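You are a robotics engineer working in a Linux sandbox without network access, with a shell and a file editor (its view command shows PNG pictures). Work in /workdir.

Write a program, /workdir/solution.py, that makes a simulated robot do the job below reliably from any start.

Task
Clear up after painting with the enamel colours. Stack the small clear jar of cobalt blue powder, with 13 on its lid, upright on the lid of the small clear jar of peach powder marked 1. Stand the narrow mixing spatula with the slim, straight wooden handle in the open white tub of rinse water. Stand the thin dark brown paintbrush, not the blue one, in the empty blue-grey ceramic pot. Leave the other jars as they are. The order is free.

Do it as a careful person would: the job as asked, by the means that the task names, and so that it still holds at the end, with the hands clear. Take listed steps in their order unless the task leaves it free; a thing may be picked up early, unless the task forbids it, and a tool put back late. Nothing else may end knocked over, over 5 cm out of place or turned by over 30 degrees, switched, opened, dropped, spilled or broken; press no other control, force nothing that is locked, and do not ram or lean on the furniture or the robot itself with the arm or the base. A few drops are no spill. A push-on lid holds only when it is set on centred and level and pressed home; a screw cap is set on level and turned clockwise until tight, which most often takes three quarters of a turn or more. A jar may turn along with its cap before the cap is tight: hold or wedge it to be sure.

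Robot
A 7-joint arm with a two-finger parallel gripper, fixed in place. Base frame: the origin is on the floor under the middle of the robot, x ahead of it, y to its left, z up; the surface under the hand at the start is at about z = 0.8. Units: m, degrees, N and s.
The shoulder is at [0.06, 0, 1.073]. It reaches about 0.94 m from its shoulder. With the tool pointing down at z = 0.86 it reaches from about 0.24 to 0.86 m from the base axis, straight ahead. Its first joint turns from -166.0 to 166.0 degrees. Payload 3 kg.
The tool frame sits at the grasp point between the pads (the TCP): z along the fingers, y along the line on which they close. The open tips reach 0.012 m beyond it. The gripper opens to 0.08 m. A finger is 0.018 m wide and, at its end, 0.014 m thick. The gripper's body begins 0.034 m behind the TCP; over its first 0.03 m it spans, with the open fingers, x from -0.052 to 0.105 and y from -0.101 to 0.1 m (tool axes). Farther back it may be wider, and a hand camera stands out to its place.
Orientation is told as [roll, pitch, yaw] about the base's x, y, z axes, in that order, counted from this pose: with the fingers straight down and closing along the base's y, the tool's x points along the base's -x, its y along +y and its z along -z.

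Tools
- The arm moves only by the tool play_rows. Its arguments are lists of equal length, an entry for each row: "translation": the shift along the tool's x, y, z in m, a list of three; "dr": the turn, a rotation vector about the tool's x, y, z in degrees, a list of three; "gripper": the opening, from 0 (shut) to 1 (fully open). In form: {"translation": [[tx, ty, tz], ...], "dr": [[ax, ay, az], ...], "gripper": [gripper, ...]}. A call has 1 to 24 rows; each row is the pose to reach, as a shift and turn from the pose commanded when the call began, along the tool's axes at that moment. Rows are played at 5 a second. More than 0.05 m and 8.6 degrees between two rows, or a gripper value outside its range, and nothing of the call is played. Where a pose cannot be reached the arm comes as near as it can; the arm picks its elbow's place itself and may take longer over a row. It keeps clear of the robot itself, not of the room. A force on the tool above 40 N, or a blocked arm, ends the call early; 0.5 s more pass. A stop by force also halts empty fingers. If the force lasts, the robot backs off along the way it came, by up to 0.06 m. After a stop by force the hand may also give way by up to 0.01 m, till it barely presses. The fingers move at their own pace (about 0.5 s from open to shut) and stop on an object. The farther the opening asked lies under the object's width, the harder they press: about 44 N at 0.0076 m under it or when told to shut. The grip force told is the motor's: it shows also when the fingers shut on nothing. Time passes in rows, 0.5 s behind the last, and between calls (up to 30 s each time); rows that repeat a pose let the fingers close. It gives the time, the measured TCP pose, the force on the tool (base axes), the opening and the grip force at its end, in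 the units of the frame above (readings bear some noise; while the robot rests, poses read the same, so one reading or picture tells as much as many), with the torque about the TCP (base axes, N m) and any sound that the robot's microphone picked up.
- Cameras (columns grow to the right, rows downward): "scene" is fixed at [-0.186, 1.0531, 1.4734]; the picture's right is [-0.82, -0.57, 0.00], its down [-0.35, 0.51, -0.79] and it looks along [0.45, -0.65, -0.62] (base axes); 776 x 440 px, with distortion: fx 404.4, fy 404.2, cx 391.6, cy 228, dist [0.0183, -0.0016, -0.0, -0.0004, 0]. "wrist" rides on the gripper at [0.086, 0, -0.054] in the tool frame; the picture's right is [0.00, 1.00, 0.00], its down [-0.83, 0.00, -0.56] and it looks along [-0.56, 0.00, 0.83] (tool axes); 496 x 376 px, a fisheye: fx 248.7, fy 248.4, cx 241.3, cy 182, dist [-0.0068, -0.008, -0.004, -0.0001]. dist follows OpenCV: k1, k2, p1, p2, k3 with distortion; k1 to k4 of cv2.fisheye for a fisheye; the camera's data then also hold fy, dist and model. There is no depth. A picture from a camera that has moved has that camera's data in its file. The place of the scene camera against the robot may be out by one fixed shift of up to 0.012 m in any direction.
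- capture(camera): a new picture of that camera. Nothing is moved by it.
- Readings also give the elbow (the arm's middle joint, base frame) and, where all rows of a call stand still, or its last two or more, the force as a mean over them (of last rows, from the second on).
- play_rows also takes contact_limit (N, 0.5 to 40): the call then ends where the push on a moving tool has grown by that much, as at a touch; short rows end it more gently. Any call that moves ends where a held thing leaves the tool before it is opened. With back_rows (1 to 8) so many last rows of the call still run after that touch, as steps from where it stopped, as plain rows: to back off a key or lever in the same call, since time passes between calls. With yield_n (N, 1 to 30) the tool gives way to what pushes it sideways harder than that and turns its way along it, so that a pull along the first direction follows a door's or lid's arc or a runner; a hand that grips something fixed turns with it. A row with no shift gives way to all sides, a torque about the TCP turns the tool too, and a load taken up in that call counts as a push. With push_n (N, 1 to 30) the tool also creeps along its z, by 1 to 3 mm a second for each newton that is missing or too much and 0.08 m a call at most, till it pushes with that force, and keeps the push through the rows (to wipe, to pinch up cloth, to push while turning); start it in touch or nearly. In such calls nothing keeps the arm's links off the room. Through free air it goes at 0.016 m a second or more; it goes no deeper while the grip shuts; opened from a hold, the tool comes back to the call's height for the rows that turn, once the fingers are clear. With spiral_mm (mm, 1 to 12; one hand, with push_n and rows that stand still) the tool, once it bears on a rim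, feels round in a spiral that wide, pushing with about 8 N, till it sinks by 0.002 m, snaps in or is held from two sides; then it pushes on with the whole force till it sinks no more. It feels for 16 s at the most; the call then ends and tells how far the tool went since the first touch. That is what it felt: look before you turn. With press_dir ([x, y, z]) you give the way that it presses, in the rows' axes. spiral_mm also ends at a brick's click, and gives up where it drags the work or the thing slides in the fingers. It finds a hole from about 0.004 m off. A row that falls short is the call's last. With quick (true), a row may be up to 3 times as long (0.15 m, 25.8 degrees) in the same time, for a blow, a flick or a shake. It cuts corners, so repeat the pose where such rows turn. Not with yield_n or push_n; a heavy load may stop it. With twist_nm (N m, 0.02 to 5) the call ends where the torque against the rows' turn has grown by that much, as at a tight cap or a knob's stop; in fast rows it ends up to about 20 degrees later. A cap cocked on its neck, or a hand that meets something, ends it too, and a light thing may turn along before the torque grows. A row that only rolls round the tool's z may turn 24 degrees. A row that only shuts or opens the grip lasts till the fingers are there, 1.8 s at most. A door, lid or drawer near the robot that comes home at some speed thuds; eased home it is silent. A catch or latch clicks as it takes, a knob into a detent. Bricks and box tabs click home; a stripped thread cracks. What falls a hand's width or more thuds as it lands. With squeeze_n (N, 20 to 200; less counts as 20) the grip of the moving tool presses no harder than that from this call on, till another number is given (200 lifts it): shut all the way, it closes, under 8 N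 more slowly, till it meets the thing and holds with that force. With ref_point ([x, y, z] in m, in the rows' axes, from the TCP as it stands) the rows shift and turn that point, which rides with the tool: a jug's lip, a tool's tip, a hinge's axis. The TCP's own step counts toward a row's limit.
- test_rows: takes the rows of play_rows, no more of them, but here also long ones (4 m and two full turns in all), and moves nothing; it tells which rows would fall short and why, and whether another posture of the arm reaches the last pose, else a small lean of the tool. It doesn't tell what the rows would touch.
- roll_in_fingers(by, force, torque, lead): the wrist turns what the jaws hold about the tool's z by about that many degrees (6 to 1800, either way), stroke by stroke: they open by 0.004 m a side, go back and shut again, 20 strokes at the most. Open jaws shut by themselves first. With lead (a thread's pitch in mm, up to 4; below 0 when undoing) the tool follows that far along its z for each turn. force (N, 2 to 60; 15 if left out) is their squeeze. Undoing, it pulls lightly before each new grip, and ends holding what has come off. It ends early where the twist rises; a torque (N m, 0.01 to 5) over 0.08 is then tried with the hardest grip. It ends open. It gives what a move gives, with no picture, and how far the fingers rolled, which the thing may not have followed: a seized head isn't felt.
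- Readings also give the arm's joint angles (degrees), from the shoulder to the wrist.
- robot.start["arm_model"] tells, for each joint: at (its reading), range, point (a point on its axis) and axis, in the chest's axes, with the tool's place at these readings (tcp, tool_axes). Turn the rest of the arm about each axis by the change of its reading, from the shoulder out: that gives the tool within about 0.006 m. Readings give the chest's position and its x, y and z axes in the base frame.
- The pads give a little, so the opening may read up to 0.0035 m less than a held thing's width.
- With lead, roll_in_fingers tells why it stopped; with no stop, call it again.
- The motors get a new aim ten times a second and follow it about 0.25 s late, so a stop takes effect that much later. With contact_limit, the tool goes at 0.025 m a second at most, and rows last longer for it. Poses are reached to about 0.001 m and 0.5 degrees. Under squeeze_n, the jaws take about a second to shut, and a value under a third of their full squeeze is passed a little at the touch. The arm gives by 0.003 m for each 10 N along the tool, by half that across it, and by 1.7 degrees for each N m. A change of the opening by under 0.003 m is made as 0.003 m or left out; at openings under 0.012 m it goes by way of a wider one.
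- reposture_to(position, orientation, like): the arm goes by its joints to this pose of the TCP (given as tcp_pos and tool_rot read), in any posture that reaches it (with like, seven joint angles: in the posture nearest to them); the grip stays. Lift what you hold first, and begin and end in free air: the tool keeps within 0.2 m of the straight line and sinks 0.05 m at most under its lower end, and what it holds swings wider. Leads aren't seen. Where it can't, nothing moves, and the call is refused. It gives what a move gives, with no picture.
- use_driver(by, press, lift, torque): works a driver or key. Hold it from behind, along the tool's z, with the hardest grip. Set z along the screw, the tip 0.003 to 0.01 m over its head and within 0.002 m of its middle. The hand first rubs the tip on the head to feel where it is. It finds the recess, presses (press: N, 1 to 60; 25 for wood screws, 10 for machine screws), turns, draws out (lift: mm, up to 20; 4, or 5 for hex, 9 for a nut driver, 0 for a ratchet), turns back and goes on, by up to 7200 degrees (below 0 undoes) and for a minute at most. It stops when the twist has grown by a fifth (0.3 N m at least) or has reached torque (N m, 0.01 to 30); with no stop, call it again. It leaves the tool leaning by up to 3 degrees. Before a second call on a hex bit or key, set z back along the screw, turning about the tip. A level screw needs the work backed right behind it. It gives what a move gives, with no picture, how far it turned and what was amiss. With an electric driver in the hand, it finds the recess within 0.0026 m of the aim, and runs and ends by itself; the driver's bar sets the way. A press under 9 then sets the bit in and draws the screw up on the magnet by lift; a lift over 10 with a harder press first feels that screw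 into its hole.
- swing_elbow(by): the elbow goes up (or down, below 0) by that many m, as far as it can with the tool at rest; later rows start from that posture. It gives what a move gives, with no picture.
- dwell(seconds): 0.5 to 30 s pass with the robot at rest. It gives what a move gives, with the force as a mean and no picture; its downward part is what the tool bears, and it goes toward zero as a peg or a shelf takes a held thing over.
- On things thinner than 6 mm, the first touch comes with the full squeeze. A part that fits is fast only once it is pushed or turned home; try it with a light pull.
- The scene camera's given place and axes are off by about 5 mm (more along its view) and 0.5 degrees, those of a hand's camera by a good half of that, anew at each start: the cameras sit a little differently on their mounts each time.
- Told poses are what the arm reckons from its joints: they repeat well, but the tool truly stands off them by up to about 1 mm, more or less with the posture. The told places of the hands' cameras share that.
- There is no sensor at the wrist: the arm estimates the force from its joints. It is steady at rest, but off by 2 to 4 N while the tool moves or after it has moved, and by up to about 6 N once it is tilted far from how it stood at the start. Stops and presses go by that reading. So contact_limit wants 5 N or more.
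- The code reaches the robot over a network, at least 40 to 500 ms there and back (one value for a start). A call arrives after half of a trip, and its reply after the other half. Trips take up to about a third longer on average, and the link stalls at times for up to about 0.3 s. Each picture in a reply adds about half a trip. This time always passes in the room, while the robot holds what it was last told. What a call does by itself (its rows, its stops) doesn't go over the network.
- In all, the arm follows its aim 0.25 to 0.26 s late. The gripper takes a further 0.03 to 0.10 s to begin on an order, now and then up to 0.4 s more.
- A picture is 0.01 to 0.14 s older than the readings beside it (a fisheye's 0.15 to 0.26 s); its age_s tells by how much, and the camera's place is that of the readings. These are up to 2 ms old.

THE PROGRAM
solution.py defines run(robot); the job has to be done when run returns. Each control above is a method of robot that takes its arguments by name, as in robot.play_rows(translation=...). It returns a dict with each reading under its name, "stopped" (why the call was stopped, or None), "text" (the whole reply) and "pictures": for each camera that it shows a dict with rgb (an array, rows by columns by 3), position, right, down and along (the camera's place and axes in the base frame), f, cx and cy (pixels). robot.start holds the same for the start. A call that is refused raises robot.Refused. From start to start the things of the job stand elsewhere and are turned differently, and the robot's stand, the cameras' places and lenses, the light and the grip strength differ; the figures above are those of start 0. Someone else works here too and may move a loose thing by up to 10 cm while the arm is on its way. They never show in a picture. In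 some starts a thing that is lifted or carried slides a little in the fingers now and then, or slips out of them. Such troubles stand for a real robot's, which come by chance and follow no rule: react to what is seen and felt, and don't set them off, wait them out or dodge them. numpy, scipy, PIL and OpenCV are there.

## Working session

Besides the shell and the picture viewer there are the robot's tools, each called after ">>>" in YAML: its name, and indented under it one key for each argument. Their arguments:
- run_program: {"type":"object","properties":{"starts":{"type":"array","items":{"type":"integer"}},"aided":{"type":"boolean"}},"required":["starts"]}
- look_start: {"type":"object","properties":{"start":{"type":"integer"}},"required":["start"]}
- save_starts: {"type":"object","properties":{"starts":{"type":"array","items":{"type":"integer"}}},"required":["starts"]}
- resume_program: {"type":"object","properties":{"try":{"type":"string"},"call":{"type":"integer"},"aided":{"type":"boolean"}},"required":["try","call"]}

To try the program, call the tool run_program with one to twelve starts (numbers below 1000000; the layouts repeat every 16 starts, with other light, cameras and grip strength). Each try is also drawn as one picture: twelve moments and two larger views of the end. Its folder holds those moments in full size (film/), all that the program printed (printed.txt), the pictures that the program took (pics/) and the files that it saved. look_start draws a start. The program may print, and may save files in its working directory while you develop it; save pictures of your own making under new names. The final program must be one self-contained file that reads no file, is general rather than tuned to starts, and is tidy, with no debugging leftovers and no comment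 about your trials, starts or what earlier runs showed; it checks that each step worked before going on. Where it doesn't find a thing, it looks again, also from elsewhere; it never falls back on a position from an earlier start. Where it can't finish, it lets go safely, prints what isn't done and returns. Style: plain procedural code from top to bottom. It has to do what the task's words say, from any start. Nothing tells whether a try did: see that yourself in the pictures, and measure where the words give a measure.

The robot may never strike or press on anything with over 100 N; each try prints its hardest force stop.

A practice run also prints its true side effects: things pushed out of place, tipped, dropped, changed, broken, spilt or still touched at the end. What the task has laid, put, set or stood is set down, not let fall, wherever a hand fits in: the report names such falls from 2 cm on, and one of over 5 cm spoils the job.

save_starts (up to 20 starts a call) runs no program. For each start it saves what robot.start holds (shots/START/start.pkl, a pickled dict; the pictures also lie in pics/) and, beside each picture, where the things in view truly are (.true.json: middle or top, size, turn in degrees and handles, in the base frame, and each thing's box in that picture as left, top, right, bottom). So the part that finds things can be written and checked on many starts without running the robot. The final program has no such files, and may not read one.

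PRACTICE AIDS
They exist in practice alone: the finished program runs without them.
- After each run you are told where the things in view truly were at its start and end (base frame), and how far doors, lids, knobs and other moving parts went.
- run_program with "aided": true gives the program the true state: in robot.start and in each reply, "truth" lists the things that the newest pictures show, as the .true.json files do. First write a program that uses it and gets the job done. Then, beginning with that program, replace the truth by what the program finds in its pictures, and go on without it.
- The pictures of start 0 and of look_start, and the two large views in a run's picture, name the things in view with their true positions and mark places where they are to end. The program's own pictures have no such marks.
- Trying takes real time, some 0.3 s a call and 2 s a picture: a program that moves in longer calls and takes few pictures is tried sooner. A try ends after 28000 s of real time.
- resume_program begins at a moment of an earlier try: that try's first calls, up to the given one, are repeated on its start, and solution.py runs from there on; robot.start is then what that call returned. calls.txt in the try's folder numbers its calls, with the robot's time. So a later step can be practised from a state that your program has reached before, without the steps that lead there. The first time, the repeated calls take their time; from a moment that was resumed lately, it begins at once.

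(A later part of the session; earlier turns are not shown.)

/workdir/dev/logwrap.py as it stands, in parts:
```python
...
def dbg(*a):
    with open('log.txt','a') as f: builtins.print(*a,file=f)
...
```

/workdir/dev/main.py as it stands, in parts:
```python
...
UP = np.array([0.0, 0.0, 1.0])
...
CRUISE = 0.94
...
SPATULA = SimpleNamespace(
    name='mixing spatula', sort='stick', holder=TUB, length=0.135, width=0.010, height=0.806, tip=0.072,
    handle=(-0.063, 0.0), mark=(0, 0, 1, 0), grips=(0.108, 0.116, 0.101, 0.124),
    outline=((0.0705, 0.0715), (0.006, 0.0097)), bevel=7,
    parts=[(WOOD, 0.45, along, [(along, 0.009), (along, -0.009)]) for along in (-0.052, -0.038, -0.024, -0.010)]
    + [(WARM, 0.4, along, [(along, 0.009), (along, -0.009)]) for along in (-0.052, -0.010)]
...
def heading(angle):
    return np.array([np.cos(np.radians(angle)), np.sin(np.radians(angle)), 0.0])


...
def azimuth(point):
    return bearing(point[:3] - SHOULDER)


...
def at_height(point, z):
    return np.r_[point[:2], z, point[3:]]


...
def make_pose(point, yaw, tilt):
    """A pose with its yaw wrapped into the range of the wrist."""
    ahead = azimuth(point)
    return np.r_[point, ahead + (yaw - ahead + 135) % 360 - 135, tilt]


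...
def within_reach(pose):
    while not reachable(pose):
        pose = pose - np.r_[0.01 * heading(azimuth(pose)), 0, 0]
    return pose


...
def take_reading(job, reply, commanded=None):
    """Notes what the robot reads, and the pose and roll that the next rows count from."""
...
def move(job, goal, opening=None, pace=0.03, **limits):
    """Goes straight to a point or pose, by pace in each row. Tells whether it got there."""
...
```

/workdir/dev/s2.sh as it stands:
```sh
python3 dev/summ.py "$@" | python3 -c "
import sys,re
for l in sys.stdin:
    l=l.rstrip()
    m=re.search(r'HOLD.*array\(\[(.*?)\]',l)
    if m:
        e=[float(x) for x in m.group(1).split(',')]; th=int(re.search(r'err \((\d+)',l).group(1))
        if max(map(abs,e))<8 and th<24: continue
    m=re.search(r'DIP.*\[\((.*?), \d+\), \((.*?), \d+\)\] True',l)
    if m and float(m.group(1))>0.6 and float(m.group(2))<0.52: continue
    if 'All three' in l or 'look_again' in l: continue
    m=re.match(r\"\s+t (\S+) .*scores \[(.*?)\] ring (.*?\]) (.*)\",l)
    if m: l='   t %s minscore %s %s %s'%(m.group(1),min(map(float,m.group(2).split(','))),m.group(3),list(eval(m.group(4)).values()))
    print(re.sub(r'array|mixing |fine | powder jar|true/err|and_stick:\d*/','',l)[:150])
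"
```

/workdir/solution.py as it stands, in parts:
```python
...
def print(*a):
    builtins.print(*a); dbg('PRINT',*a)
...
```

>>> run_program:
  starts: [97,94]
  aided: true

```text
start 97: the program ran to its end; ended at 405 s after 202 calls; force stops 0; side effects: none; picture: runs/018_start97/film.png
truly, at the start (base frame, m): cobalt blue powder jar middle [0.611, 0.262, 0.809], turned -90.0 degrees; jar lid middle [0.533, 0.257, 0.815], turned -90.0 degrees; mixing spatula middle [0.414, 0.368, 0.804], turned -11.0 degrees; rinse water tub middle [0.67, -0.095, 0.844], turned -90.0 degrees; fine brush middle [0.585, 0.436, 0.803], turned -63.0 degrees; brush pot middle [0.416, 0.495, 0.842], turned -118.0 degrees; leaf green paint pot lid middle [0.415, -0.066, 0.827], turned -90.0 degrees; red paint pot lid middle [0.415, -0.01, 0.827], turned -90.0 degrees; sky blue paint pot lid middle [0.415, -0.122, 0.827], turned -90.0 degrees; leaf green paint pot middle [0.415, -0.066, 0.815], turned -90.0 degrees; white mixing dish middle [0.55, -0.06, 0.81], turned -90.0 degrees; red paint pot middle [0.415, -0.01, 0.815], turned -90.0 degrees; blue mixing dish middle [0.525, -0.125, 0.81], turned -90.0 degrees; sky blue paint pot middle [0.415, -0.122, 0.815], turned -90.0 degrees; jar lid middle [0.527, 0.067, 0.815], turned -90.0 degrees; jar lid middle [0.577, 0.059, 0.815], turned -90.0 degrees
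truly, at the end (base frame, m): cobalt blue powder jar middle [0.533, 0.257, 0.829], turned -90.0 degrees; jar lid middle [0.533, 0.257, 0.815], turned -90.0 degrees; mixing spatula middle [0.674, -0.09, 0.858], turned -127.0 degrees; rinse water tub middle [0.67, -0.095, 0.844], turned -90.0 degrees; fine brush middle [0.409, 0.516, 0.883], turned 112.0 degrees; brush pot middle [0.416, 0.495, 0.842], turned -118.0 degrees; clear flux jar lid middle [0.54, 0.565, 0.839], turned -90.0 degrees; clear flux jar middle [0.54, 0.565, 0.821], turned -90.0 degrees; steel burnisher middle [0.432, 0.649, 0.808], turned -80.0 degrees; eraser middle [0.615, 0.512, 0.805], turned -28.0 degrees; red enamel sifter middle [0.539, 0.688, 0.815], turned 145.0 degrees; jar lid middle [0.533, 0.257, 0.834], turned -90.0 degrees; blank white disc middle [0.625, 0.585, 0.801], turned -90.0 degrees; sprayer button middle [0.7, 0.725, 0.966], slid to -0.0 (shut 0.0, open 0.004); graphite box lid middle [0.678, 0.435, 0.809], turned -96.0 degrees; peach powder jar middle [0.533, 0.257, 0.809], turned -90.0 degrees
truly, parts that move: scale tare key slides from 0 (shut) to 2 (open) mm: -0 at the start, -0 to -0 on the way, -0 at the end; scale power key slides from 0 (shut) to 2 (open) mm: -0 at the start, -0 to -0 on the way, -0 at the end; timer start key slides from 0 (shut) to 2 (open) mm: -0 at the start, -0 to -0 on the way, -0 at the end; sprayer button slides from 0 (shut) to 4 (open) mm: -0 at the start, -0 to -0 on the way, -0 at the end
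All three steps are done and checked.

start 94: the program ran to its end; ended at 412 s after 213 calls; force stops 0; side effects: none; picture: runs/018_start94/film.png
truly, at the start (base frame, m): jar lid middle [0.195, 0.558, 0.815], turned -45.0 degrees; mixing spatula middle [0.156, 0.364, 0.804], turned -47.0 degrees; rinse water tub middle [0.6, 0.475, 0.844], turned 135.0 degrees; fine brush middle [0.105, 0.722, 0.803], turned -18.0 degrees; brush pot middle [0.039, 0.646, 0.842], turned 176.0 degrees; powder spoon middle [0.176, 0.39, 0.803], turned -41.0 degrees; jar lid middle [0.222, 0.53, 0.815], turned -45.0 degrees
truly, at the end (base frame, m): cobalt blue powder jar middle [0.195, 0.558, 0.829], turned -45.0 degrees; jar lid middle [0.195, 0.558, 0.815], turned -45.0 degrees; mixing spatula middle [0.597, 0.482, 0.858], turned -79.0 degrees; rinse water tub middle [0.6, 0.475, 0.844], turned 135.0 degrees; fine brush middle [0.019, 0.655, 0.883], turned 152.0 degrees; brush pot middle [0.039, 0.646, 0.842], turned 176.0 degrees; clear flux jar lid middle [-0.018, 0.781, 0.839], turned -45.0 degrees; jar lid middle [0.195, 0.558, 0.834], turned -45.0 degrees; clear flux jar middle [-0.018, 0.781, 0.821], turned -45.0 degrees; eraser middle [0.073, 0.797, 0.805], turned 17.0 degrees; jar lid middle [0.223, 0.585, 0.815], turned -45.0 degrees; graphite box lid middle [0.172, 0.787, 0.809], turned -51.0 degrees; jar lid middle [0.222, 0.53, 0.815], turned -45.0 degrees; jar lid middle [0.249, 0.557, 0.815], turned -45.0 degrees; blank white disc middle [0.028, 0.856, 0.801], turned -45.0 degrees; jar lid middle [0.272, 0.589, 0.815], turned -45.0 degrees
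truly, parts that move: timer dial turns from 0 (shut) to 300 (open) degrees: 0 at the start, 0 to 0 on the way, 0 at the end; timer start key slides from 0 (shut) to 2 (open) mm: -0 at the start, -0 to -0 on the way, -0 at the end; scale power key slides from 0 (shut) to 2 (open) mm: -0 at the start, -0 to -0 on the way, -0 at the end; scale tare key slides from 0 (shut) to 2 (open) mm: -0 at the start, -0 to -0 on the way, -0 at the end; pencil tin lid turns from 0 (shut) to 110 (open) degrees: -0 at the start, -0 to -0 on the way, -0 at the end; pipette bulb slides from 0 (shut) to 3 (open) mm: -0 at the start, -0 to -0 on the way, -0 at the end
All three steps are done and checked.
```

```bash
cd /workdir; sh dev/s2.sh runs/018_*; grep -n -E "take_stick:(69|70|71)|plan_stick_grip|MOVED|held mix|take_stick \[" runs/018_start97/log.txt | cut -c1-170 | head -36; grep -E "plan_jar|neighbours|take_jar:" -A0 runs/018_start94/log.txt | cut -c1-170 | head -12
```

```text
== runs/018_start94
   MOVED spatula [0.156, 0.364, 0.804] -47.0 -> [0.2, 0.323, 0.804] -47.0 0 @109.2 sttake_stick:693
   >> take_stick ['spatula'] None @109.2 sttake_stick:693
   slide brush [-2.9  0.9 -1. ] @351.7 insert_stick:749
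   t 411.7 minscore 0.85 ['0.70', '0.82'] [1.4, 2.2, 3.0, 1.5, 1.5, 1.6]
== runs/018_start97
   slide spatula [-1.1  0.2  3.5] @143.8 insert_stick:749
   t 404.6 minscore 0.87 ['0.63', '0.72'] [1.0, 2.2, 3.5, 0.8, 1.0, 1.0]
86:    >> plan_stick_grip ['mixing spatula'] (array([  0.36028065,   0.37750299,   0.815     , 177.10143425,
95:   pic 20 stand_stick:786/take_stick:690
96:    >> plan_stick_grip ['mixing spatula'] (array([  0.36943847,   0.375952  ,   0.815     , 185.08252804,
98: 110.8 play_ stand_stick:786/take_stick:692 p[0.3694 0.3761 0.9399] r[  0  15 -175.] g0.0500/0 f[-2 0 0.] q[ 54  -2  -2 145 -24  28 -113.]
99: 115.2 play_ stand_stick:786/take_stick:693 p[0.3699 0.3762 0.855 ] r[  0  15 -175.] g0.0500/0 f[-0 0 0.] q[ 53  11  -4 144 -36  16 -102.]
100:   pic 21 stand_stick:786/take_stick:693/look_again:650
104:    >> plan_stick_grip ['mixing spatula'] (array([  0.36976404,   0.37644052,   0.815     , 185.14310643,
106: 117.6 play_ stand_stick:786/take_stick:698 p[0.3699 0.3761 0.8551] r[  0  15 -175.] g0.0259/0 f[-0 0 0.] q[ 53  11  -4 144 -36  17 -102.]
107: 122.5 play_ stand_stick:786/take_stick:699 p[0.3702 0.3765 0.8189] r[  0  15 -175.] g0.0259/0 f[-1 -0 0.] q[ 55 18 -7 142 -42 12 -96.]
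108: 125.8 play_ stand_stick:786/take_stick:700 p[0.37  0.3765 0.8141] r[  0  15 -175.] g0.0259/0 f[0 1 2.] q[ 56 18 -8 142 -43 12 -95.]
110: 127.0 play_ stand_stick:786/take_stick:705 p[0.37  0.3766 0.8141] r[  0  15 -175.] g0.0259/0 f[0 1 2.] q[ 56 18 -8 142 -43 12 -95.]
111: 128.4 play_ stand_stick:786/take_stick:706/shut:528 p[0.37  0.3766 0.814 ] r[  0  15 -175.] g0.0095/21 f[0 1 2.] q[ 56 18 -8 142 -43 12 -95.]
112:      held mixing spatula [43.  -0.4 21.8] yaw 5.0 tilt 0 [0.8, 0.809]
113: 129.6 play_ stand_stick:786/take_stick:706/shut:529 p[0.37  0.3766 0.814 ] r[  0  15 -175.] g0.0095/21 f[0 1 2.] q[ 56 18 -8 142 -43 12 -95.]
114:      held mixing spatula [43.  -0.4 21.8] yaw 5.0 tilt 0 [0.8, 0.809]
115: 130.8 play_ stand_stick:786/take_stick:706/shut:530 p[0.37  0.3766 0.814 ] r[  0  15 -175.] g0.0095/20 f[0 1 2.] q[ 56 18 -8 142 -43 12 -95.]
116:      held mixing spatula [43.  -0.4 21.8] yaw 5.0 tilt 0 [0.8, 0.809]
117: 132.7 play_ stand_stick:786/take_stick:712 p[0.37  0.3765 0.839 ] r[  0  15 -175.] g0.0095/21 f[-2 -1 -1.] q[ 53 14 -5 144 -39 15 -99.]
118:      held mixing spatula [43.1 -0.5 21.8] yaw 5.0 tilt 0 [0.825, 0.834]
119: 135.3 play_ stand_stick:786/take_stick:713 p[0.3697 0.3761 0.98 ] r[  0  15 -175.] g0.0095/21 f[-2 -3 -1.] q[ 51  -6  1 144 -20  34 -117.]
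120:      held mixing spatula [42.4 -1.  21.6] yaw 5.0 tilt 0 [0.966, 0.975]
121:    >> take_stick ['mixing spatula'] [14.9    0.121]
123:      held mixing spatula [43.2 -0.5 21.3] yaw -128.0 tilt 15 [0.956, 1.0]
124:      held mixing spatula [42.4  0.1 21.3] yaw -128.0 tilt 15 [0.956, 1.0]
131:      held mixing spatula [41.9 -0.2 25.3] yaw -129.0 tilt 79 [0.921, 1.055]
132:      held mixing spatula [41.9 -0.2 25.3] yaw -129.0 tilt 79 [0.921, 1.055]
136:      held mixing spatula [41.8 -0.1 24.5] yaw -128.0 tilt 75 [0.924, 1.056]
137:      held mixing spatula [41.8 -0.1 24.5] yaw -128.0 tilt 75 [0.923, 1.056]
141:      held mixing spatula [41.8  0.1 24.6] yaw -128.0 tilt 75 [0.908, 1.041]
143:      held mixing spatula [42.2 -0.2 24.7] yaw -128.0 tilt 75 [0.852, 0.984]
144:      held mixing spatula [42.2 -0.2 24.7] yaw -128.0 tilt 75 [0.852, 0.985]
149:      held mixing spatula [42.2  0.  25.1] yaw -128.0 tilt 75 [0.814, 0.947]
152:      held mixing spatula [42.  -0.6 24.1] yaw -129.0 tilt 74 [0.801, 0.933]
155:      held mixing spatula [41.6 -0.1 24.6] yaw -129.0 tilt 74 [0.802, 0.934]
157:      MOVED mixing spatula [0.674, -0.089, 0.868] -129.0 -> [0.674, -0.09, 0.858] -127.0 56
267:    >> plan_stick_grip ['fine brush'] (array([  0.60013155,   0.40501213,   0.815     , -62.77202729,
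    >> neighbours [] [array([-0.052, -0.059,  0.   ]), array([ 0.024, -0.03 ,  0.   ]), array([ 0.049, -0.056,  0.   ]), array([-0.024, -0.031,  0.   ]), array([ 0.004, -
    >> plan_jar_grip [] [ 0.246   0.6214  0.8155 92.      0.    ]
 230.0 play_ stack_jar:899/take_jar:842/travel:544 p[0.2466 0.6208 0.9148] r[ 0 0 92.] g0.0801/0 f[-1 -1 0.] q[ 56 29 19 104 -12 50 -12.]
 231.4 play_ stack_jar:899/take_jar:842 p[0.2466 0.6208 0.9149] r[ 0 -0 92.] g0.0600/0 f[-0 -0 0.] q[ 56 29 19 104 -12 49 -12.]
 234.8 play_ stack_jar:899/take_jar:843 p[0.2459 0.6214 0.8558] r[ 0 -0 92.] g0.0600/0 f[ 0 -1 -0.] q[ 57 34 17 105 -14 43 -10.]
   pic 39 stack_jar:899/take_jar:843/look_again:650
--
 237.1 play_ stack_jar:899/take_jar:845 p[0.2459 0.6214 0.8558] r[ 0 -0 92.] g0.0479/0 f[ 1 -1 0.] q[ 57 34 17 105 -14 43 -10.]
 242.3 play_ stack_jar:899/take_jar:846 p[0.2459 0.6213 0.8156] r[ 0 -0 92.] g0.0479/0 f[ 1 -1 1.] q[ 58 39 16 104 -16 39 -9.]
 243.8 play_ stack_jar:899/take_jar:849/shut:528 p[0.246 0.6213 0.8157] r[ 0 -0 92.] g0.0364/23 f[ 1 -1 1.] q[ 58 39 16 104 -16 39 -9.]
--
 245.0 play_ stack_jar:899/take_jar:849/shut:529 p[0.246 0.6213 0.8157] r[ 0 -0 92.] g0.0364/24 f[ 2 -1 1.] q[ 58 39 16 104 -16 39 -9.]
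```

```bash
cd /workdir; cat > dev/probe.py <<'EOF'

def run(robot):
    job = SimpleNamespace(robot=robot, pose=np.zeros(5), opening=0)
    take_reading(job, robot.start)
    def show(r):
        t=[t for t in r.get('truth') or [] if t['name']=='mixing spatula']
        s=''
        if t:
            t=t[0]; s=(np.round(job.axes.T@(np.array(t['centre'])-job.point)*1000,1),t['centre'],t.get('yaw'),t.get('tilt'),t['foot_top_z'])
        print(np.round(job.pose,4),'gap',r['finger_gap'],r['grasp_force'],r['force'],s)
    show(robot.start)
    def cap():
        r=robot.capture(camera='wrist'); show(dict(robot.start,truth=r['truth'],finger_gap=job.gap))
    cap()
    print(move(job, job.pose[:3] + 0.025 * UP, pace=0.008)); cap()
    print(move(job, at_height(job.pose, CRUISE + 0.04), pace=0.02)); cap()
EOF
cat dev/main.py dev/probe.py > solution.py
```

```text
(no output)
```

>>> resume_program:
  try: "runs/017_start97"
  call: 93
  aided: true

```text
start 97: the program ran to its end; ended at 178 s after 5 calls; force stops 0; side effects: none; picture: runs/019_start97/film.png
truly, at the start (base frame, m): cobalt blue powder jar middle [0.611, 0.262, 0.809], turned -90.0 degrees; jar lid middle [0.533, 0.257, 0.815], turned -90.0 degrees; mixing spatula middle [0.414, 0.368, 0.804], turned -11.0 degrees; rinse water tub middle [0.67, -0.095, 0.844], turned -90.0 degrees; fine brush middle [0.585, 0.436, 0.803], turned -63.0 degrees; brush pot middle [0.416, 0.495, 0.842], turned -118.0 degrees; leaf green paint pot lid middle [0.415, -0.066, 0.827], turned -90.0 degrees; red paint pot lid middle [0.415, -0.01, 0.827], turned -90.0 degrees; sky blue paint pot lid middle [0.415, -0.122, 0.827], turned -90.0 degrees; leaf green paint pot middle [0.415, -0.066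, 0.815], turned -90.0 degrees; white mixing dish middle [0.55, -0.06, 0.81], turned -90.0 degrees; red paint pot middle [0.415, -0.01, 0.815], turned -90.0 degrees; blue mixing dish middle [0.525, -0.125, 0.81], turned -90.0 degrees; sky blue paint pot middle [0.415, -0.122, 0.815], turned -90.0 degrees; jar lid middle [0.527, 0.067, 0.815], turned -90.0 degrees; jar lid middle [0.577, 0.059, 0.815], turned -90.0 degrees
truly, at the end (base frame, m): cobalt blue powder jar middle [0.611, 0.262, 0.809], turned -90.0 degrees; jar lid middle [0.533, 0.257, 0.815], turned -90.0 degrees; mixing spatula middle [0.439, 0.439, 0.804], turned 43.0 degrees; rinse water tub middle [0.67, -0.095, 0.844], turned -90.0 degrees; fine brush middle [0.585, 0.436, 0.803], turned -63.0 degrees; brush pot middle [0.416, 0.495, 0.842], turned -118.0 degrees; clear flux jar lid middle [0.54, 0.565, 0.839], turned -90.0 degrees; clear flux jar middle [0.54, 0.565, 0.821], turned -90.0 degrees; peach powder jar middle [0.533, 0.257, 0.809], turned -90.0 degrees; jar lid middle [0.571, 0.257, 0.815], turned -90.0 degrees; powder spoon middle [0.4, 0.151, 0.803], turned -86.0 degrees; eraser middle [0.615, 0.512, 0.805], turned -28.0 degrees; jar lid middle [0.531, 0.217, 0.815], turned -90.0 degrees; olive green powder jar middle [0.571, 0.257, 0.809], turned -90.0 degrees; yellow powder jar middle [0.531, 0.217, 0.809], turned -90.0 degrees; steel burnisher middle [0.432, 0.649, 0.808], turned -80.0 degrees
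truly, parts that move: scale tare key slides from 0 (shut) to 2 (open) mm: -0 at the start, -0 to -0 on the way, -0 at the end; scale power key slides from 0 (shut) to 2 (open) mm: -0 at the start, -0 to -0 on the way, -0 at the end; timer start key slides from 0 (shut) to 2 (open) mm: -0 at the start, -0 to -0 on the way, -0 at the end; sprayer button slides from 0 (shut) to 4 (open) mm: -0 at the start, -0 to -0 on the way, -0 at the end
[   0.3901    0.4207    0.8139 -156.4      15.2   ] gap 0.0095 21.1 [-0.7, -2.5, 5.4] (array([48.9,  0.1, 23.5]), [0.439, 0.442, 0.804], 24.0, 1, [0.8, 0.808])
[   0.3901    0.4207    0.8139 -156.4      15.2   ] gap 0.0095 21.1 [-0.7, -2.5, 5.4] (array([48.9,  0.1, 23.5]), [0.439, 0.442, 0.804], 24.0, 1, [0.8, 0.808])
True
[   0.3901    0.4207    0.8389 -156.4      15.2   ] gap 0.0095 21.1 [-0.7, -2.5, 5.4] (array([49.5, -1.1, 23.9]), [0.439, 0.443, 0.827], 24.0, 1, [0.823, 0.831])
False
[   0.3895    0.4208    0.8961 -156.3      15.1   ] gap 0.0 21.1 [-0.7, -2.5, 5.4] (array([ 26.8,   3.2, 102.6]), [0.439, 0.439, 0.804], 43.0, 180, [0.8, 0.808])
```

```bash
cd /workdir; python3 - <<'EOF'
s=open('dev/probe.py').read()
s=s[:s.index('    cap()\n    print(move')]+'''    for _ in range(12):
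        ok=move(job, job.pose[:3] + 0.012 * UP, pace=0.003); cap()
        if not ok: break
'''
open('dev/probe.py','w').write(s)
EOF
cat dev/main.py dev/probe.py > solution.py
```

```text
(no output)
```

>>> resume_program:
  try: "runs/017_start97"
  call: 93
  aided: true

```text
start 97: the program ran to its end; ended at 181 s after 6 calls; force stops 0; side effects: none; picture: runs/020_start97/film.png
truly, at the start (base frame, m): cobalt blue powder jar middle [0.611, 0.262, 0.809], turned -90.0 degrees; jar lid middle [0.533, 0.257, 0.815], turned -90.0 degrees; mixing spatula middle [0.414, 0.368, 0.804], turned -11.0 degrees; rinse water tub middle [0.67, -0.095, 0.844], turned -90.0 degrees; fine brush middle [0.585, 0.436, 0.803], turned -63.0 degrees; brush pot middle [0.416, 0.495, 0.842], turned -118.0 degrees; leaf green paint pot lid middle [0.415, -0.066, 0.827], turned -90.0 degrees; red paint pot lid middle [0.415, -0.01, 0.827], turned -90.0 degrees; sky blue paint pot lid middle [0.415, -0.122, 0.827], turned -90.0 degrees; leaf green paint pot middle [0.415, -0.066, 0.815], turned -90.0 degrees; white mixing dish middle [0.55, -0.06, 0.81], turned -90.0 degrees; red paint pot middle [0.415, -0.01, 0.815], turned -90.0 degrees; blue mixing dish middle [0.525, -0.125, 0.81], turned -90.0 degrees; sky blue paint pot middle [0.415, -0.122, 0.815], turned -90.0 degrees; jar lid middle [0.527, 0.067, 0.815], turned -90.0 degrees; jar lid middle [0.577, 0.059, 0.815], turned -90.0 degrees
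truly, at the end (base frame, m): cobalt blue powder jar middle [0.611, 0.262, 0.809], turned -90.0 degrees; jar lid middle [0.533, 0.257, 0.815], turned -90.0 degrees; mixing spatula middle [0.437, 0.437, 0.804], turned 6.0 degrees; rinse water tub middle [0.67, -0.095, 0.844], turned -90.0 degrees; fine brush middle [0.585, 0.436, 0.803], turned -63.0 degrees; brush pot middle [0.416, 0.495, 0.842], turned -118.0 degrees; clear flux jar lid middle [0.54, 0.565, 0.839], turned -90.0 degrees; clear flux jar middle [0.54, 0.565, 0.821], turned -90.0 degrees; peach powder jar middle [0.533, 0.257, 0.809], turned -90.0 degrees; powder spoon middle [0.4, 0.151, 0.803], turned -86.0 degrees; eraser middle [0.615, 0.512, 0.805], turned -28.0 degrees; jar lid middle [0.571, 0.257, 0.815], turned -90.0 degrees; olive green powder jar middle [0.571, 0.257, 0.809], turned -90.0 degrees; jar lid middle [0.531, 0.217, 0.815], turned -90.0 degrees; yellow powder jar middle [0.531, 0.217, 0.809], turned -90.0 degrees; steel burnisher middle [0.432, 0.649, 0.808], turned -80.0 degrees
[   0.3901    0.4207    0.8139 -156.4      15.2   ] gap 0.0095 21.1 [-0.7, -2.5, 5.4] (array([48.9,  0.1, 23.5]), [0.439, 0.442, 0.804], 24.0, 1, [0.8, 0.808])
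[   0.3901    0.4207    0.8259 -156.4      15.2   ] gap 0.0095 21.1 [-0.7, -2.5, 5.4] (array([49.3,  0. , 23.9]), [0.439, 0.442, 0.815], 24.0, 1, [0.811, 0.819])
[   0.3901    0.4207    0.8379 -156.4      15.2   ] gap 0.0095 21.1 [-0.7, -2.5, 5.4] (array([49.4, -0.4, 24.2]), [0.439, 0.443, 0.826], 24.0, 1, [0.822, 0.83])
[   0.3898    0.4204    0.8463 -156.3      15.2   ] gap 0.0 21.1 [-0.7, -2.5, 5.4] (array([37.1,  3.8, 53.9]), [0.437, 0.437, 0.804], 6.0, 0, [0.8, 0.808])
```

```bash
cd /workdir; cat > dev/faults2.py <<'EOF'

_F=Counter(); _rng=np.random.default_rng()
def _drop(job,what):
    dbg('PRINT fault drop',what,job.pose.round(3))
    move(job,job.pose,job.gap+0.008); move(job,job.pose[:3]+0.03*UP*(what=='jar')); move(job,job.pose,0); move(job,job.pose)
_tj=take_jar
def take_jar(job,lid,base):
    h=_tj(job,lid,base)
    if h is not None and not _F['jar']:
        _F['jar']=1; move(job,job.pose[:3]+_rng.uniform(0,0.9)*(base-lid),pace=0.005); _drop(job,'jar')
    return h
_ts=take_stick
def take_stick(job,kind):
    h=_ts(job,kind)
    if h is not None and not _F[kind.name] and kind is SPATULA:
        _F[kind.name]=1
        top=job.places[kind.holder.name]; yaw=azimuth(top)+60
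        goal=within_reach(make_pose(at_height(top-0.04*heading(yaw)+0.065*heading(yaw+90),1.0),yaw,0))
        move(job,job.pose+_rng.uniform(0.2,0.9)*(goal-job.pose)); _drop(job,kind.name)
    return h
EOF
cat dev/main.py dev/faults2.py dev/logwrap.py dev/logwrap2.py > solution.py; python3 -c "import solution"
```

```text
(no output)
```

>>> run_program:
  starts: [130,131,134,135,139,141]
  aided: true

```text
start 130: the program ran to its end; ended at 1018 s after 572 calls; force stops 0; side effects: none; picture: runs/021_start130/film.png
truly, at the start (base frame, m): cobalt blue powder jar middle [0.611, 0.362, 0.809], turned -90.0 degrees; jar lid middle [0.533, 0.357, 0.815], turned -90.0 degrees; mixing spatula middle [0.354, 0.314, 0.804], turned -90.0 degrees; rinse water tub middle [0.819, 0.014, 0.844], turned 173.0 degrees; fine brush middle [0.585, 0.536, 0.803], turned -63.0 degrees; brush pot middle [0.463, 0.539, 0.842], turned 122.0 degrees; red paint pot lid middle [0.415, 0.09, 0.827], turned -90.0 degrees; leaf green paint pot lid middle [0.415, 0.034, 0.827], turned -90.0 degrees; sky blue paint pot lid middle [0.415, -0.022, 0.827], turned -90.0 degrees; red paint pot middle [0.415, 0.09, 0.815], turned -90.0 degrees; leaf green paint pot middle [0.415, 0.034, 0.815], turned -90.0 degrees; sky blue paint pot middle [0.415, -0.022, 0.815], turned -90.0 degrees; jar lid middle [0.527, 0.167, 0.815], turned -90.0 degrees; white mixing dish middle [0.55, 0.04, 0.81], turned -90.0 degrees; blue mixing dish middle [0.525, -0.025, 0.81], turned -90.0 degrees; jar lid middle [0.541, 0.203, 0.815], turned -90.0 degrees
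truly, at the end (base frame, m): cobalt blue powder jar middle [0.547, 0.358, 0.829], turned -90.0 degrees; jar lid middle [0.533, 0.357, 0.815], turned -90.0 degrees; mixing spatula middle [0.821, 0.021, 0.858], turned -118.0 degrees; rinse water tub middle [0.819, 0.014, 0.844], turned 173.0 degrees; fine brush middle [0.452, 0.558, 0.883], turned 116.0 degrees; brush pot middle [0.463, 0.539, 0.842], turned 122.0 degrees; clear flux jar lid middle [0.54, 0.665, 0.839], turned -90.0 degrees; clear flux jar middle [0.54, 0.665, 0.821], turned -90.0 degrees; jar lid middle [0.547, 0.358, 0.834], turned -90.0 degrees; eraser middle [0.615, 0.612, 0.805], turned -28.0 degrees; peach powder jar middle [0.533, 0.357, 0.809], turned -90.0 degrees; jar lid middle [0.571, 0.357, 0.815], turned -90.0 degrees; olive green powder jar middle [0.571, 0.357, 0.809], turned -90.0 degrees; jar lid middle [0.531, 0.317, 0.815], turned -90.0 degrees; graphite box lid middle [0.678, 0.535, 0.809], turned -96.0 degrees; jar lid middle [0.57, 0.318, 0.815], turned -90.0 degrees
truly, parts that move: timer dial turns from 0 (shut) to 300 (open) degrees: 0 at the start, 0 to 0 on the way, 0 at the end; timer start key slides from 0 (shut) to 2 (open) mm: -0 at the start, -0 to -0 on the way, -0 at the end; scale power key slides from 0 (shut) to 2 (open) mm: -0 at the start, -0 to -0 on the way, -0 at the end; scale tare key slides from 0 (shut) to 2 (open) mm: -0 at the start, -0 to -0 on the way, -0 at the end; pencil tin lid turns from 0 (shut) to 110 (open) degrees: -0 at the start, -0 to -0 on the way, -0 at the end; pipette bulb slides from 0 (shut) to 3 (open) mm: -0 at the start, -0 to -0 on the way, -0 at the end; sprayer button slides from 0 (shut) to 4 (open) mm: -0 at the start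, -0 to -0 on the way, -0 at the end
The peach powder jar was not found.
The peach powder jar was not found.
Not done: stack jar 13 on jar 1.

start 131: the program ran to its end; ended at 1336 s after 761 calls; force stops 0; side effects: none; picture: runs/021_start131/film.png
truly, at the start (base frame, m): cobalt blue powder jar middle [0.561, 0.262, 0.809], turned -90.0 degrees; jar lid middle [0.483, 0.257, 0.815], turned -90.0 degrees; mixing spatula middle [0.338, 0.337, 0.804], turned 178.0 degrees; rinse water tub middle [0.729, -0.082, 0.844], turned -171.0 degrees; fine brush middle [0.535, 0.436, 0.803], turned -63.0 degrees; brush pot middle [0.356, 0.449, 0.842], turned -56.0 degrees; sky blue paint pot lid middle [0.365, -0.122, 0.827], turned -90.0 degrees; leaf green paint pot lid middle [0.365, -0.066, 0.827], turned -90.0 degrees; blue mixing dish middle [0.475, -0.125, 0.81], turned -90.0 degrees; red paint pot lid middle [0.365, -0.01, 0.827], turned -90.0 degrees; white mixing dish middle [0.5, -0.06, 0.81], turned -90.0 degrees; sky blue paint pot middle [0.365, -0.122, 0.815], turned -90.0 degrees; leaf green paint pot middle [0.365, -0.066, 0.815], turned -90.0 degrees; red paint pot middle [0.365, -0.01, 0.815], turned -90.0 degrees; scale tare key middle [0.451, -0.248, 0.815], slid to -0.0 (shut 0.0, open 0.002); jar lid middle [0.477, 0.067, 0.815], turned -90.0 degrees
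truly, at the end (base frame, m): cobalt blue powder jar middle [0.48, 0.257, 0.833], turned -93.0 degrees; jar lid middle [0.482, 0.257, 0.815], turned -90.0 degrees; mixing spatula middle [0.497, 0.22, 0.823], turned -90.0 degrees; rinse water tub middle [0.729, -0.082, 0.844], turned -171.0 degrees; fine brush middle [0.345, 0.468, 0.883], turned 117.0 degrees; brush pot middle [0.356, 0.449, 0.842], turned -56.0 degrees; clear flux jar lid middle [0.49, 0.565, 0.839], turned -90.0 degrees; clear flux jar middle [0.49, 0.565, 0.821], turned -90.0 degrees; jar lid middle [0.478, 0.257, 0.839], turned -93.0 degrees; eraser middle [0.565, 0.512, 0.805], turned -28.0 degrees; steel burnisher middle [0.382, 0.649, 0.808], turned -80.0 degrees; peach powder jar middle [0.482, 0.257, 0.809], turned -90.0 degrees; jar lid middle [0.52, 0.256, 0.815], turned -90.0 degrees; jar lid middle [0.481, 0.218, 0.815], turned -90.0 degrees; yellow powder jar middle [0.481, 0.218, 0.809], turned -90.0 degrees; red enamel sifter middle [0.489, 0.688, 0.815], turned 145.0 degrees
truly, parts that move: scale tare key slides from 0 (shut) to 2 (open) mm: -0 at the start, -0 to -0 on the way, -0 at the end; timer dial turns from 0 (shut) to 300 (open) degrees: 0 at the start, 0 to 0 on the way, 0 at the end; timer start key slides from 0 (shut) to 2 (open) mm: -0 at the start, -0 to -0 on the way, -0 at the end; scale power key slides from 0 (shut) to 2 (open) mm: -0 at the start, -0 to -0 on the way, -0 at the end; pencil tin lid turns from 0 (shut) to 110 (open) degrees: -0 at the start, -0 to -0 on the way, -0 at the end; sprayer button slides from 0 (shut) to 4 (open) mm: -0 at the start, -0 to -0 on the way, -0 at the end; pipette bulb slides from 0 (shut) to 3 (open) mm: -0 at the start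, -0 to -0 on the way, -0 at the end
Not done: stand the spatula in the tub of rinse water.

start 134: the program ran to its end; ended at 871 s after 550 calls; force stops 0; side effects: none; picture: runs/021_start134/film.png
truly, at the start (base frame, m): jar lid middle [0.533, 0.307, 0.815], turned -90.0 degrees; mixing spatula middle [0.437, 0.349, 0.804], turned -119.0 degrees; rinse water tub middle [0.646, -0.007, 0.844], turned -6.0 degrees; fine brush middle [0.585, 0.486, 0.803], turned -63.0 degrees; brush pot middle [0.408, 0.483, 0.842], turned -4.0 degrees; sky blue paint pot lid middle [0.415, -0.072, 0.827], turned -90.0 degrees; leaf green paint pot lid middle [0.415, -0.016, 0.827], turned -90.0 degrees; scale tare key middle [0.501, -0.198, 0.815], slid to -0.0 (shut 0.0, open 0.002); sky blue paint pot middle [0.415, -0.072, 0.815], turned -90.0 degrees; blue mixing dish middle [0.525, -0.075, 0.81], turned -90.0 degrees; leaf green paint pot middle [0.415, -0.016, 0.815], turned -90.0 degrees; pocket scale middle [0.455, -0.23, 0.809], turned -90.0 degrees; red paint pot lid middle [0.415, 0.04, 0.827], turned -90.0 degrees; white mixing dish middle [0.55, -0.01, 0.81], turned -90.0 degrees; scale power key middle [0.501, -0.262, 0.815], slid to -0.0 (shut 0.0, open 0.002); red paint pot middle [0.415, 0.04, 0.815], turned -90.0 degrees
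truly, at the end (base frame, m): cobalt blue powder jar middle [0.542, 0.307, 0.829], turned -90.0 degrees; jar lid middle [0.533, 0.307, 0.815], turned -90.0 degrees; mixing spatula middle [0.651, -0.001, 0.858], turned -123.0 degrees; rinse water tub middle [0.647, -0.006, 0.844], turned -6.0 degrees; fine brush middle [0.401, 0.504, 0.883], turned 109.0 degrees; brush pot middle [0.408, 0.483, 0.842], turned -4.0 degrees; clear flux jar lid middle [0.54, 0.615, 0.839], turned -90.0 degrees; clear flux jar middle [0.54, 0.615, 0.821], turned -90.0 degrees; jar lid middle [0.542, 0.307, 0.834], turned -90.0 degrees; peach powder jar middle [0.533, 0.307, 0.809], turned -90.0 degrees; eraser middle [0.615, 0.562, 0.805], turned -28.0 degrees; jar lid middle [0.571, 0.306, 0.815], turned -90.0 degrees; jar lid middle [0.531, 0.267, 0.815], turned -90.0 degrees; steel burnisher middle [0.432, 0.699, 0.808], turned -80.0 degrees; yellow powder jar middle [0.531, 0.267, 0.809], turned -90.0 degrees; powder spoon middle [0.4, 0.201, 0.803], turned -86.0 degrees
truly, parts that move: scale tare key slides from 0 (shut) to 2 (open) mm: -0 at the start, -0 to -0 on the way, -0 at the end; scale power key slides from 0 (shut) to 2 (open) mm: -0 at the start, -0 to -0 on the way, -0 at the end; pencil tin lid turns from 0 (shut) to 110 (open) degrees: -0 at the start, -0 to -0 on the way, -0 at the end; timer start key slides from 0 (shut) to 2 (open) mm: -0 at the start, -0 to -0 on the way, -0 at the end; pipette bulb slides from 0 (shut) to 3 (open) mm: -0 at the start, -0 to -0 on the way, -0 at the end; sprayer button slides from 0 (shut) to 4 (open) mm: -0 at the start, -0 to -0 on the way, -0 at the end; timer dial turns from 0 (shut) to 300 (open) degrees: 0 at the start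, 0 to 0 on the way, 0 at the end
The peach powder jar was not found.
The peach powder jar was not found.
Not done: stack jar 13 on jar 1.

start 135: the program ran to its end; ended at 903 s after 561 calls; force stops 0; side effects: none; picture: runs/021_start135/film.png
truly, at the start (base frame, m): cobalt blue powder jar middle [0.561, 0.362, 0.809], turned -90.0 degrees; jar lid middle [0.483, 0.357, 0.815], turned -90.0 degrees; mixing spatula middle [0.414, 0.268, 0.804], turned 114.0 degrees; rinse water tub middle [0.584, 0.033, 0.844], turned -67.0 degrees; fine brush middle [0.535, 0.536, 0.803], turned -63.0 degrees; brush pot middle [0.437, 0.513, 0.842], turned -5.0 degrees; powder spoon middle [0.35, 0.251, 0.803], turned -86.0 degrees; jar lid middle [0.481, 0.317, 0.815], turned -90.0 degrees; peach powder jar middle [0.483, 0.357, 0.809], turned -90.0 degrees; jar lid middle [0.481, 0.279, 0.815], turned -90.0 degrees; yellow powder jar middle [0.481, 0.317, 0.809], turned -90.0 degrees; jar lid middle [0.521, 0.357, 0.815], turned -90.0 degrees; orange powder jar middle [0.481, 0.279, 0.809], turned -90.0 degrees; jar lid middle [0.52, 0.318, 0.815], turned -90.0 degrees; jar lid middle [0.481, 0.24, 0.815], turned -90.0 degrees; olive green powder jar middle [0.521, 0.357, 0.809], turned -90.0 degrees
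truly, at the end (base frame, m): cobalt blue powder jar middle [0.5, 0.358, 0.829], turned -90.0 degrees; jar lid middle [0.483, 0.357, 0.815], turned -90.0 degrees; mixing spatula middle [0.587, 0.039, 0.858], turned -115.0 degrees; rinse water tub middle [0.584, 0.033, 0.844], turned -66.0 degrees; fine brush middle [0.429, 0.533, 0.883], turned 113.0 degrees; brush pot middle [0.437, 0.513, 0.842], turned -5.0 degrees; clear flux jar lid middle [0.49, 0.665, 0.839], turned -90.0 degrees; jar lid middle [0.5, 0.358, 0.834], turned -90.0 degrees; clear flux jar middle [0.49, 0.665, 0.821], turned -90.0 degrees; jar lid middle [0.521, 0.357, 0.815], turned -90.0 degrees; peach powder jar middle [0.483, 0.357, 0.809], turned -90.0 degrees; eraser middle [0.565, 0.612, 0.805], turned -28.0 degrees; olive green powder jar middle [0.521, 0.357, 0.809], turned -90.0 degrees; jar lid middle [0.481, 0.317, 0.815], turned -90.0 degrees; graphite box lid middle [0.628, 0.535, 0.809], turned -96.0 degrees; jar lid middle [0.52, 0.318, 0.815], turned -90.0 degrees
truly, parts that move: pencil tin lid turns from 0 (shut) to 110 (open) degrees: -0 at the start, -0 to -0 on the way, -0 at the end; scale tare key slides from 0 (shut) to 2 (open) mm: -0 at the start, -0 to -0 on the way, -0 at the end; scale power key slides from 0 (shut) to 2 (open) mm: -0 at the start, -0 to -0 on the way, -0 at the end; pipette bulb slides from 0 (shut) to 3 (open) mm: -0 at the start, -0 to -0 on the way, -0 at the end; sprayer button slides from 0 (shut) to 4 (open) mm: -0 at the start, -0 to -0 on the way, -0 at the end; timer start key slides from 0 (shut) to 2 (open) mm: -0 at the start, -0 to -0 on the way, -0 at the end; timer dial turns from 0 (shut) to 300 (open) degrees: 0 at the start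, 0 to 0 on the way, 0 at the end
The peach powder jar was not found.
The peach powder jar was not found.
Not done: stack jar 13 on jar 1.

start 139: the program ran to its end; ended at 544 s after 317 calls; force stops 0; side effects: none; picture: runs/021_start139/film.png
truly, at the start (base frame, m): jar lid middle [0.195, 0.629, 0.815], turned -45.0 degrees; mixing spatula middle [0.343, 0.392, 0.804], turned -39.0 degrees; rinse water tub middle [0.501, 0.506, 0.844], turned -164.0 degrees; fine brush middle [0.105, 0.793, 0.803], turned -18.0 degrees; brush pot middle [0.035, 0.624, 0.842], turned -124.0 degrees; powder spoon middle [0.176, 0.46, 0.803], turned -41.0 degrees; red paint pot lid middle [0.301, 0.357, 0.827], turned -45.0 degrees; red paint pot middle [0.301, 0.357, 0.815], turned -45.0 degrees; jar lid middle [0.249, 0.572, 0.815], turned -45.0 degrees; jar lid middle [0.276, 0.545, 0.815], turned -45.0 degrees; jar lid middle [0.222, 0.6, 0.815], turned -45.0 degrees; orange powder jar middle [0.249, 0.572, 0.809], turned -45.0 degrees; red powder jar middle [0.276, 0.545, 0.809], turned -45.0 degrees; jar lid middle [0.326, 0.491, 0.815], turned -45.0 degrees; jar lid middle [0.31, 0.526, 0.815], turned -45.0 degrees; leaf green paint pot lid middle [0.34, 0.317, 0.827], turned -45.0 degrees
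truly, at the end (base frame, m): cobalt blue powder jar middle [0.193, 0.627, 0.829], turned -45.0 degrees; jar lid middle [0.193, 0.627, 0.815], turned -45.0 degrees; mixing spatula middle [0.499, 0.513, 0.858], turned -71.0 degrees; rinse water tub middle [0.501, 0.507, 0.844], turned -164.0 degrees; fine brush middle [0.017, 0.636, 0.883], turned 148.0 degrees; brush pot middle [0.035, 0.624, 0.842], turned -124.0 degrees; jar lid middle [0.193, 0.627, 0.834], turned -45.0 degrees; jar lid middle [0.222, 0.6, 0.815], turned -45.0 degrees; jar lid middle [0.223, 0.656, 0.815], turned -45.0 degrees; powder spoon middle [0.176, 0.46, 0.803], turned -41.0 degrees; clear flux jar lid middle [-0.018, 0.852, 0.839], turned -45.0 degrees; jar lid middle [0.249, 0.628, 0.815], turned -45.0 degrees; jar lid middle [0.249, 0.572, 0.815], turned -45.0 degrees; leaf green powder jar middle [0.249, 0.628, 0.809], turned -45.0 degrees; clear flux jar middle [-0.018, 0.852, 0.821], turned -45.0 degrees; jar lid middle [0.272, 0.659, 0.815], turned -45.0 degrees
truly, parts that move: timer dial turns from 0 (shut) to 300 (open) degrees: 0 at the start, 0 to 0 on the way, 0 at the end; timer start key slides from 0 (shut) to 2 (open) mm: -0 at the start, -0 to -0 on the way, -0 at the end; scale power key slides from 0 (shut) to 2 (open) mm: -0 at the start, -0 to -0 on the way, -0 at the end; scale tare key slides from 0 (shut) to 2 (open) mm: -0 at the start, -0 to -0 on the way, -0 at the end
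All three steps are done and checked.

start 141: the program ran to its end; ended at 1101 s after 584 calls; force stops 0; side effects: jar tipped; picture: runs/021_start141/film.png
truly, at the start (base frame, m): cobalt blue powder jar middle [0.212, 0.653, 0.809], turned -45.0 degrees; jar lid middle [0.16, 0.594, 0.815], turned -45.0 degrees; mixing spatula middle [0.329, 0.335, 0.804], turned 139.0 degrees; rinse water tub middle [0.56, 0.509, 0.844], turned -26.0 degrees; fine brush middle [0.07, 0.757, 0.803], turned -18.0 degrees; brush pot middle [0.001, 0.524, 0.842], turned 131.0 degrees; red paint pot lid middle [0.265, 0.322, 0.827], turned -45.0 degrees; leaf green paint pot lid middle [0.305, 0.282, 0.827], turned -45.0 degrees; sky blue paint pot lid middle [0.344, 0.243, 0.827], turned -45.0 degrees; red paint pot middle [0.265, 0.322, 0.815], turned -45.0 degrees; leaf green paint pot middle [0.305, 0.282, 0.815], turned -45.0 degrees; sky blue paint pot middle [0.344, 0.243, 0.815], turned -45.0 degrees; jar lid middle [0.291, 0.455, 0.815], turned -45.0 degrees; white mixing dish middle [0.396, 0.382, 0.81], turned -45.0 degrees; blue mixing dish middle [0.424, 0.318, 0.81], turned -45.0 degrees; pink powder jar middle [0.291, 0.455, 0.809], turned -45.0 degrees
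truly, at the end (base frame, m): cobalt blue powder jar middle [0.199, 0.659, 0.819], turned -39.0 degrees; jar lid middle [0.16, 0.594, 0.815], turned -45.0 degrees; mixing spatula middle [0.56, 0.516, 0.858], turned -77.0 degrees; rinse water tub middle [0.56, 0.509, 0.844], turned -26.0 degrees; fine brush middle [-0.019, 0.534, 0.883], turned 154.0 degrees; brush pot middle [0.001, 0.524, 0.842], turned 131.0 degrees; powder spoon middle [0.14, 0.425, 0.803], turned -41.0 degrees; jar lid middle [0.187, 0.565, 0.815], turned -45.0 degrees; peach powder jar middle [0.16, 0.594, 0.809], turned -45.0 degrees; jar lid middle [0.187, 0.621, 0.815], turned -45.0 degrees; jar lid middle [0.214, 0.537, 0.815], turned -45.0 degrees; jar lid middle [0.214, 0.592, 0.815], turned -45.0 degrees; olive green powder jar middle [0.187, 0.621, 0.809], turned -45.0 degrees; orange powder jar middle [0.214, 0.537, 0.809], turned -45.0 degrees; jar lid middle [0.241, 0.51, 0.815], turned -45.0 degrees; jar lid middle [0.244, 0.56, 0.815], turned -45.0 degrees
truly, parts that move: timer dial turns from 0 (shut) to 300 (open) degrees: 0 at the start, 0 to 0 on the way, 0 at the end; timer start key slides from 0 (shut) to 2 (open) mm: -0 at the start, -0 to -0 on the way, -0 at the end; scale power key slides from 0 (shut) to 2 (open) mm: -0 at the start, -0 to -0 on the way, -0 at the end; scale tare key slides from 0 (shut) to 2 (open) mm: -0 at the start, -0 to -0 on the way, -0 at the end; pencil tin lid turns from 0 (shut) to 110 (open) degrees: -0 at the start, -0 to -0 on the way, -0 at the end; pipette bulb slides from 0 (shut) to 3 (open) mm: -0 at the start, -0 to -0 on the way, -0 at the end
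The cobalt blue powder jar was not found.
The cobalt blue powder jar was not found.
Not done: stack jar 13 on jar 1.
```

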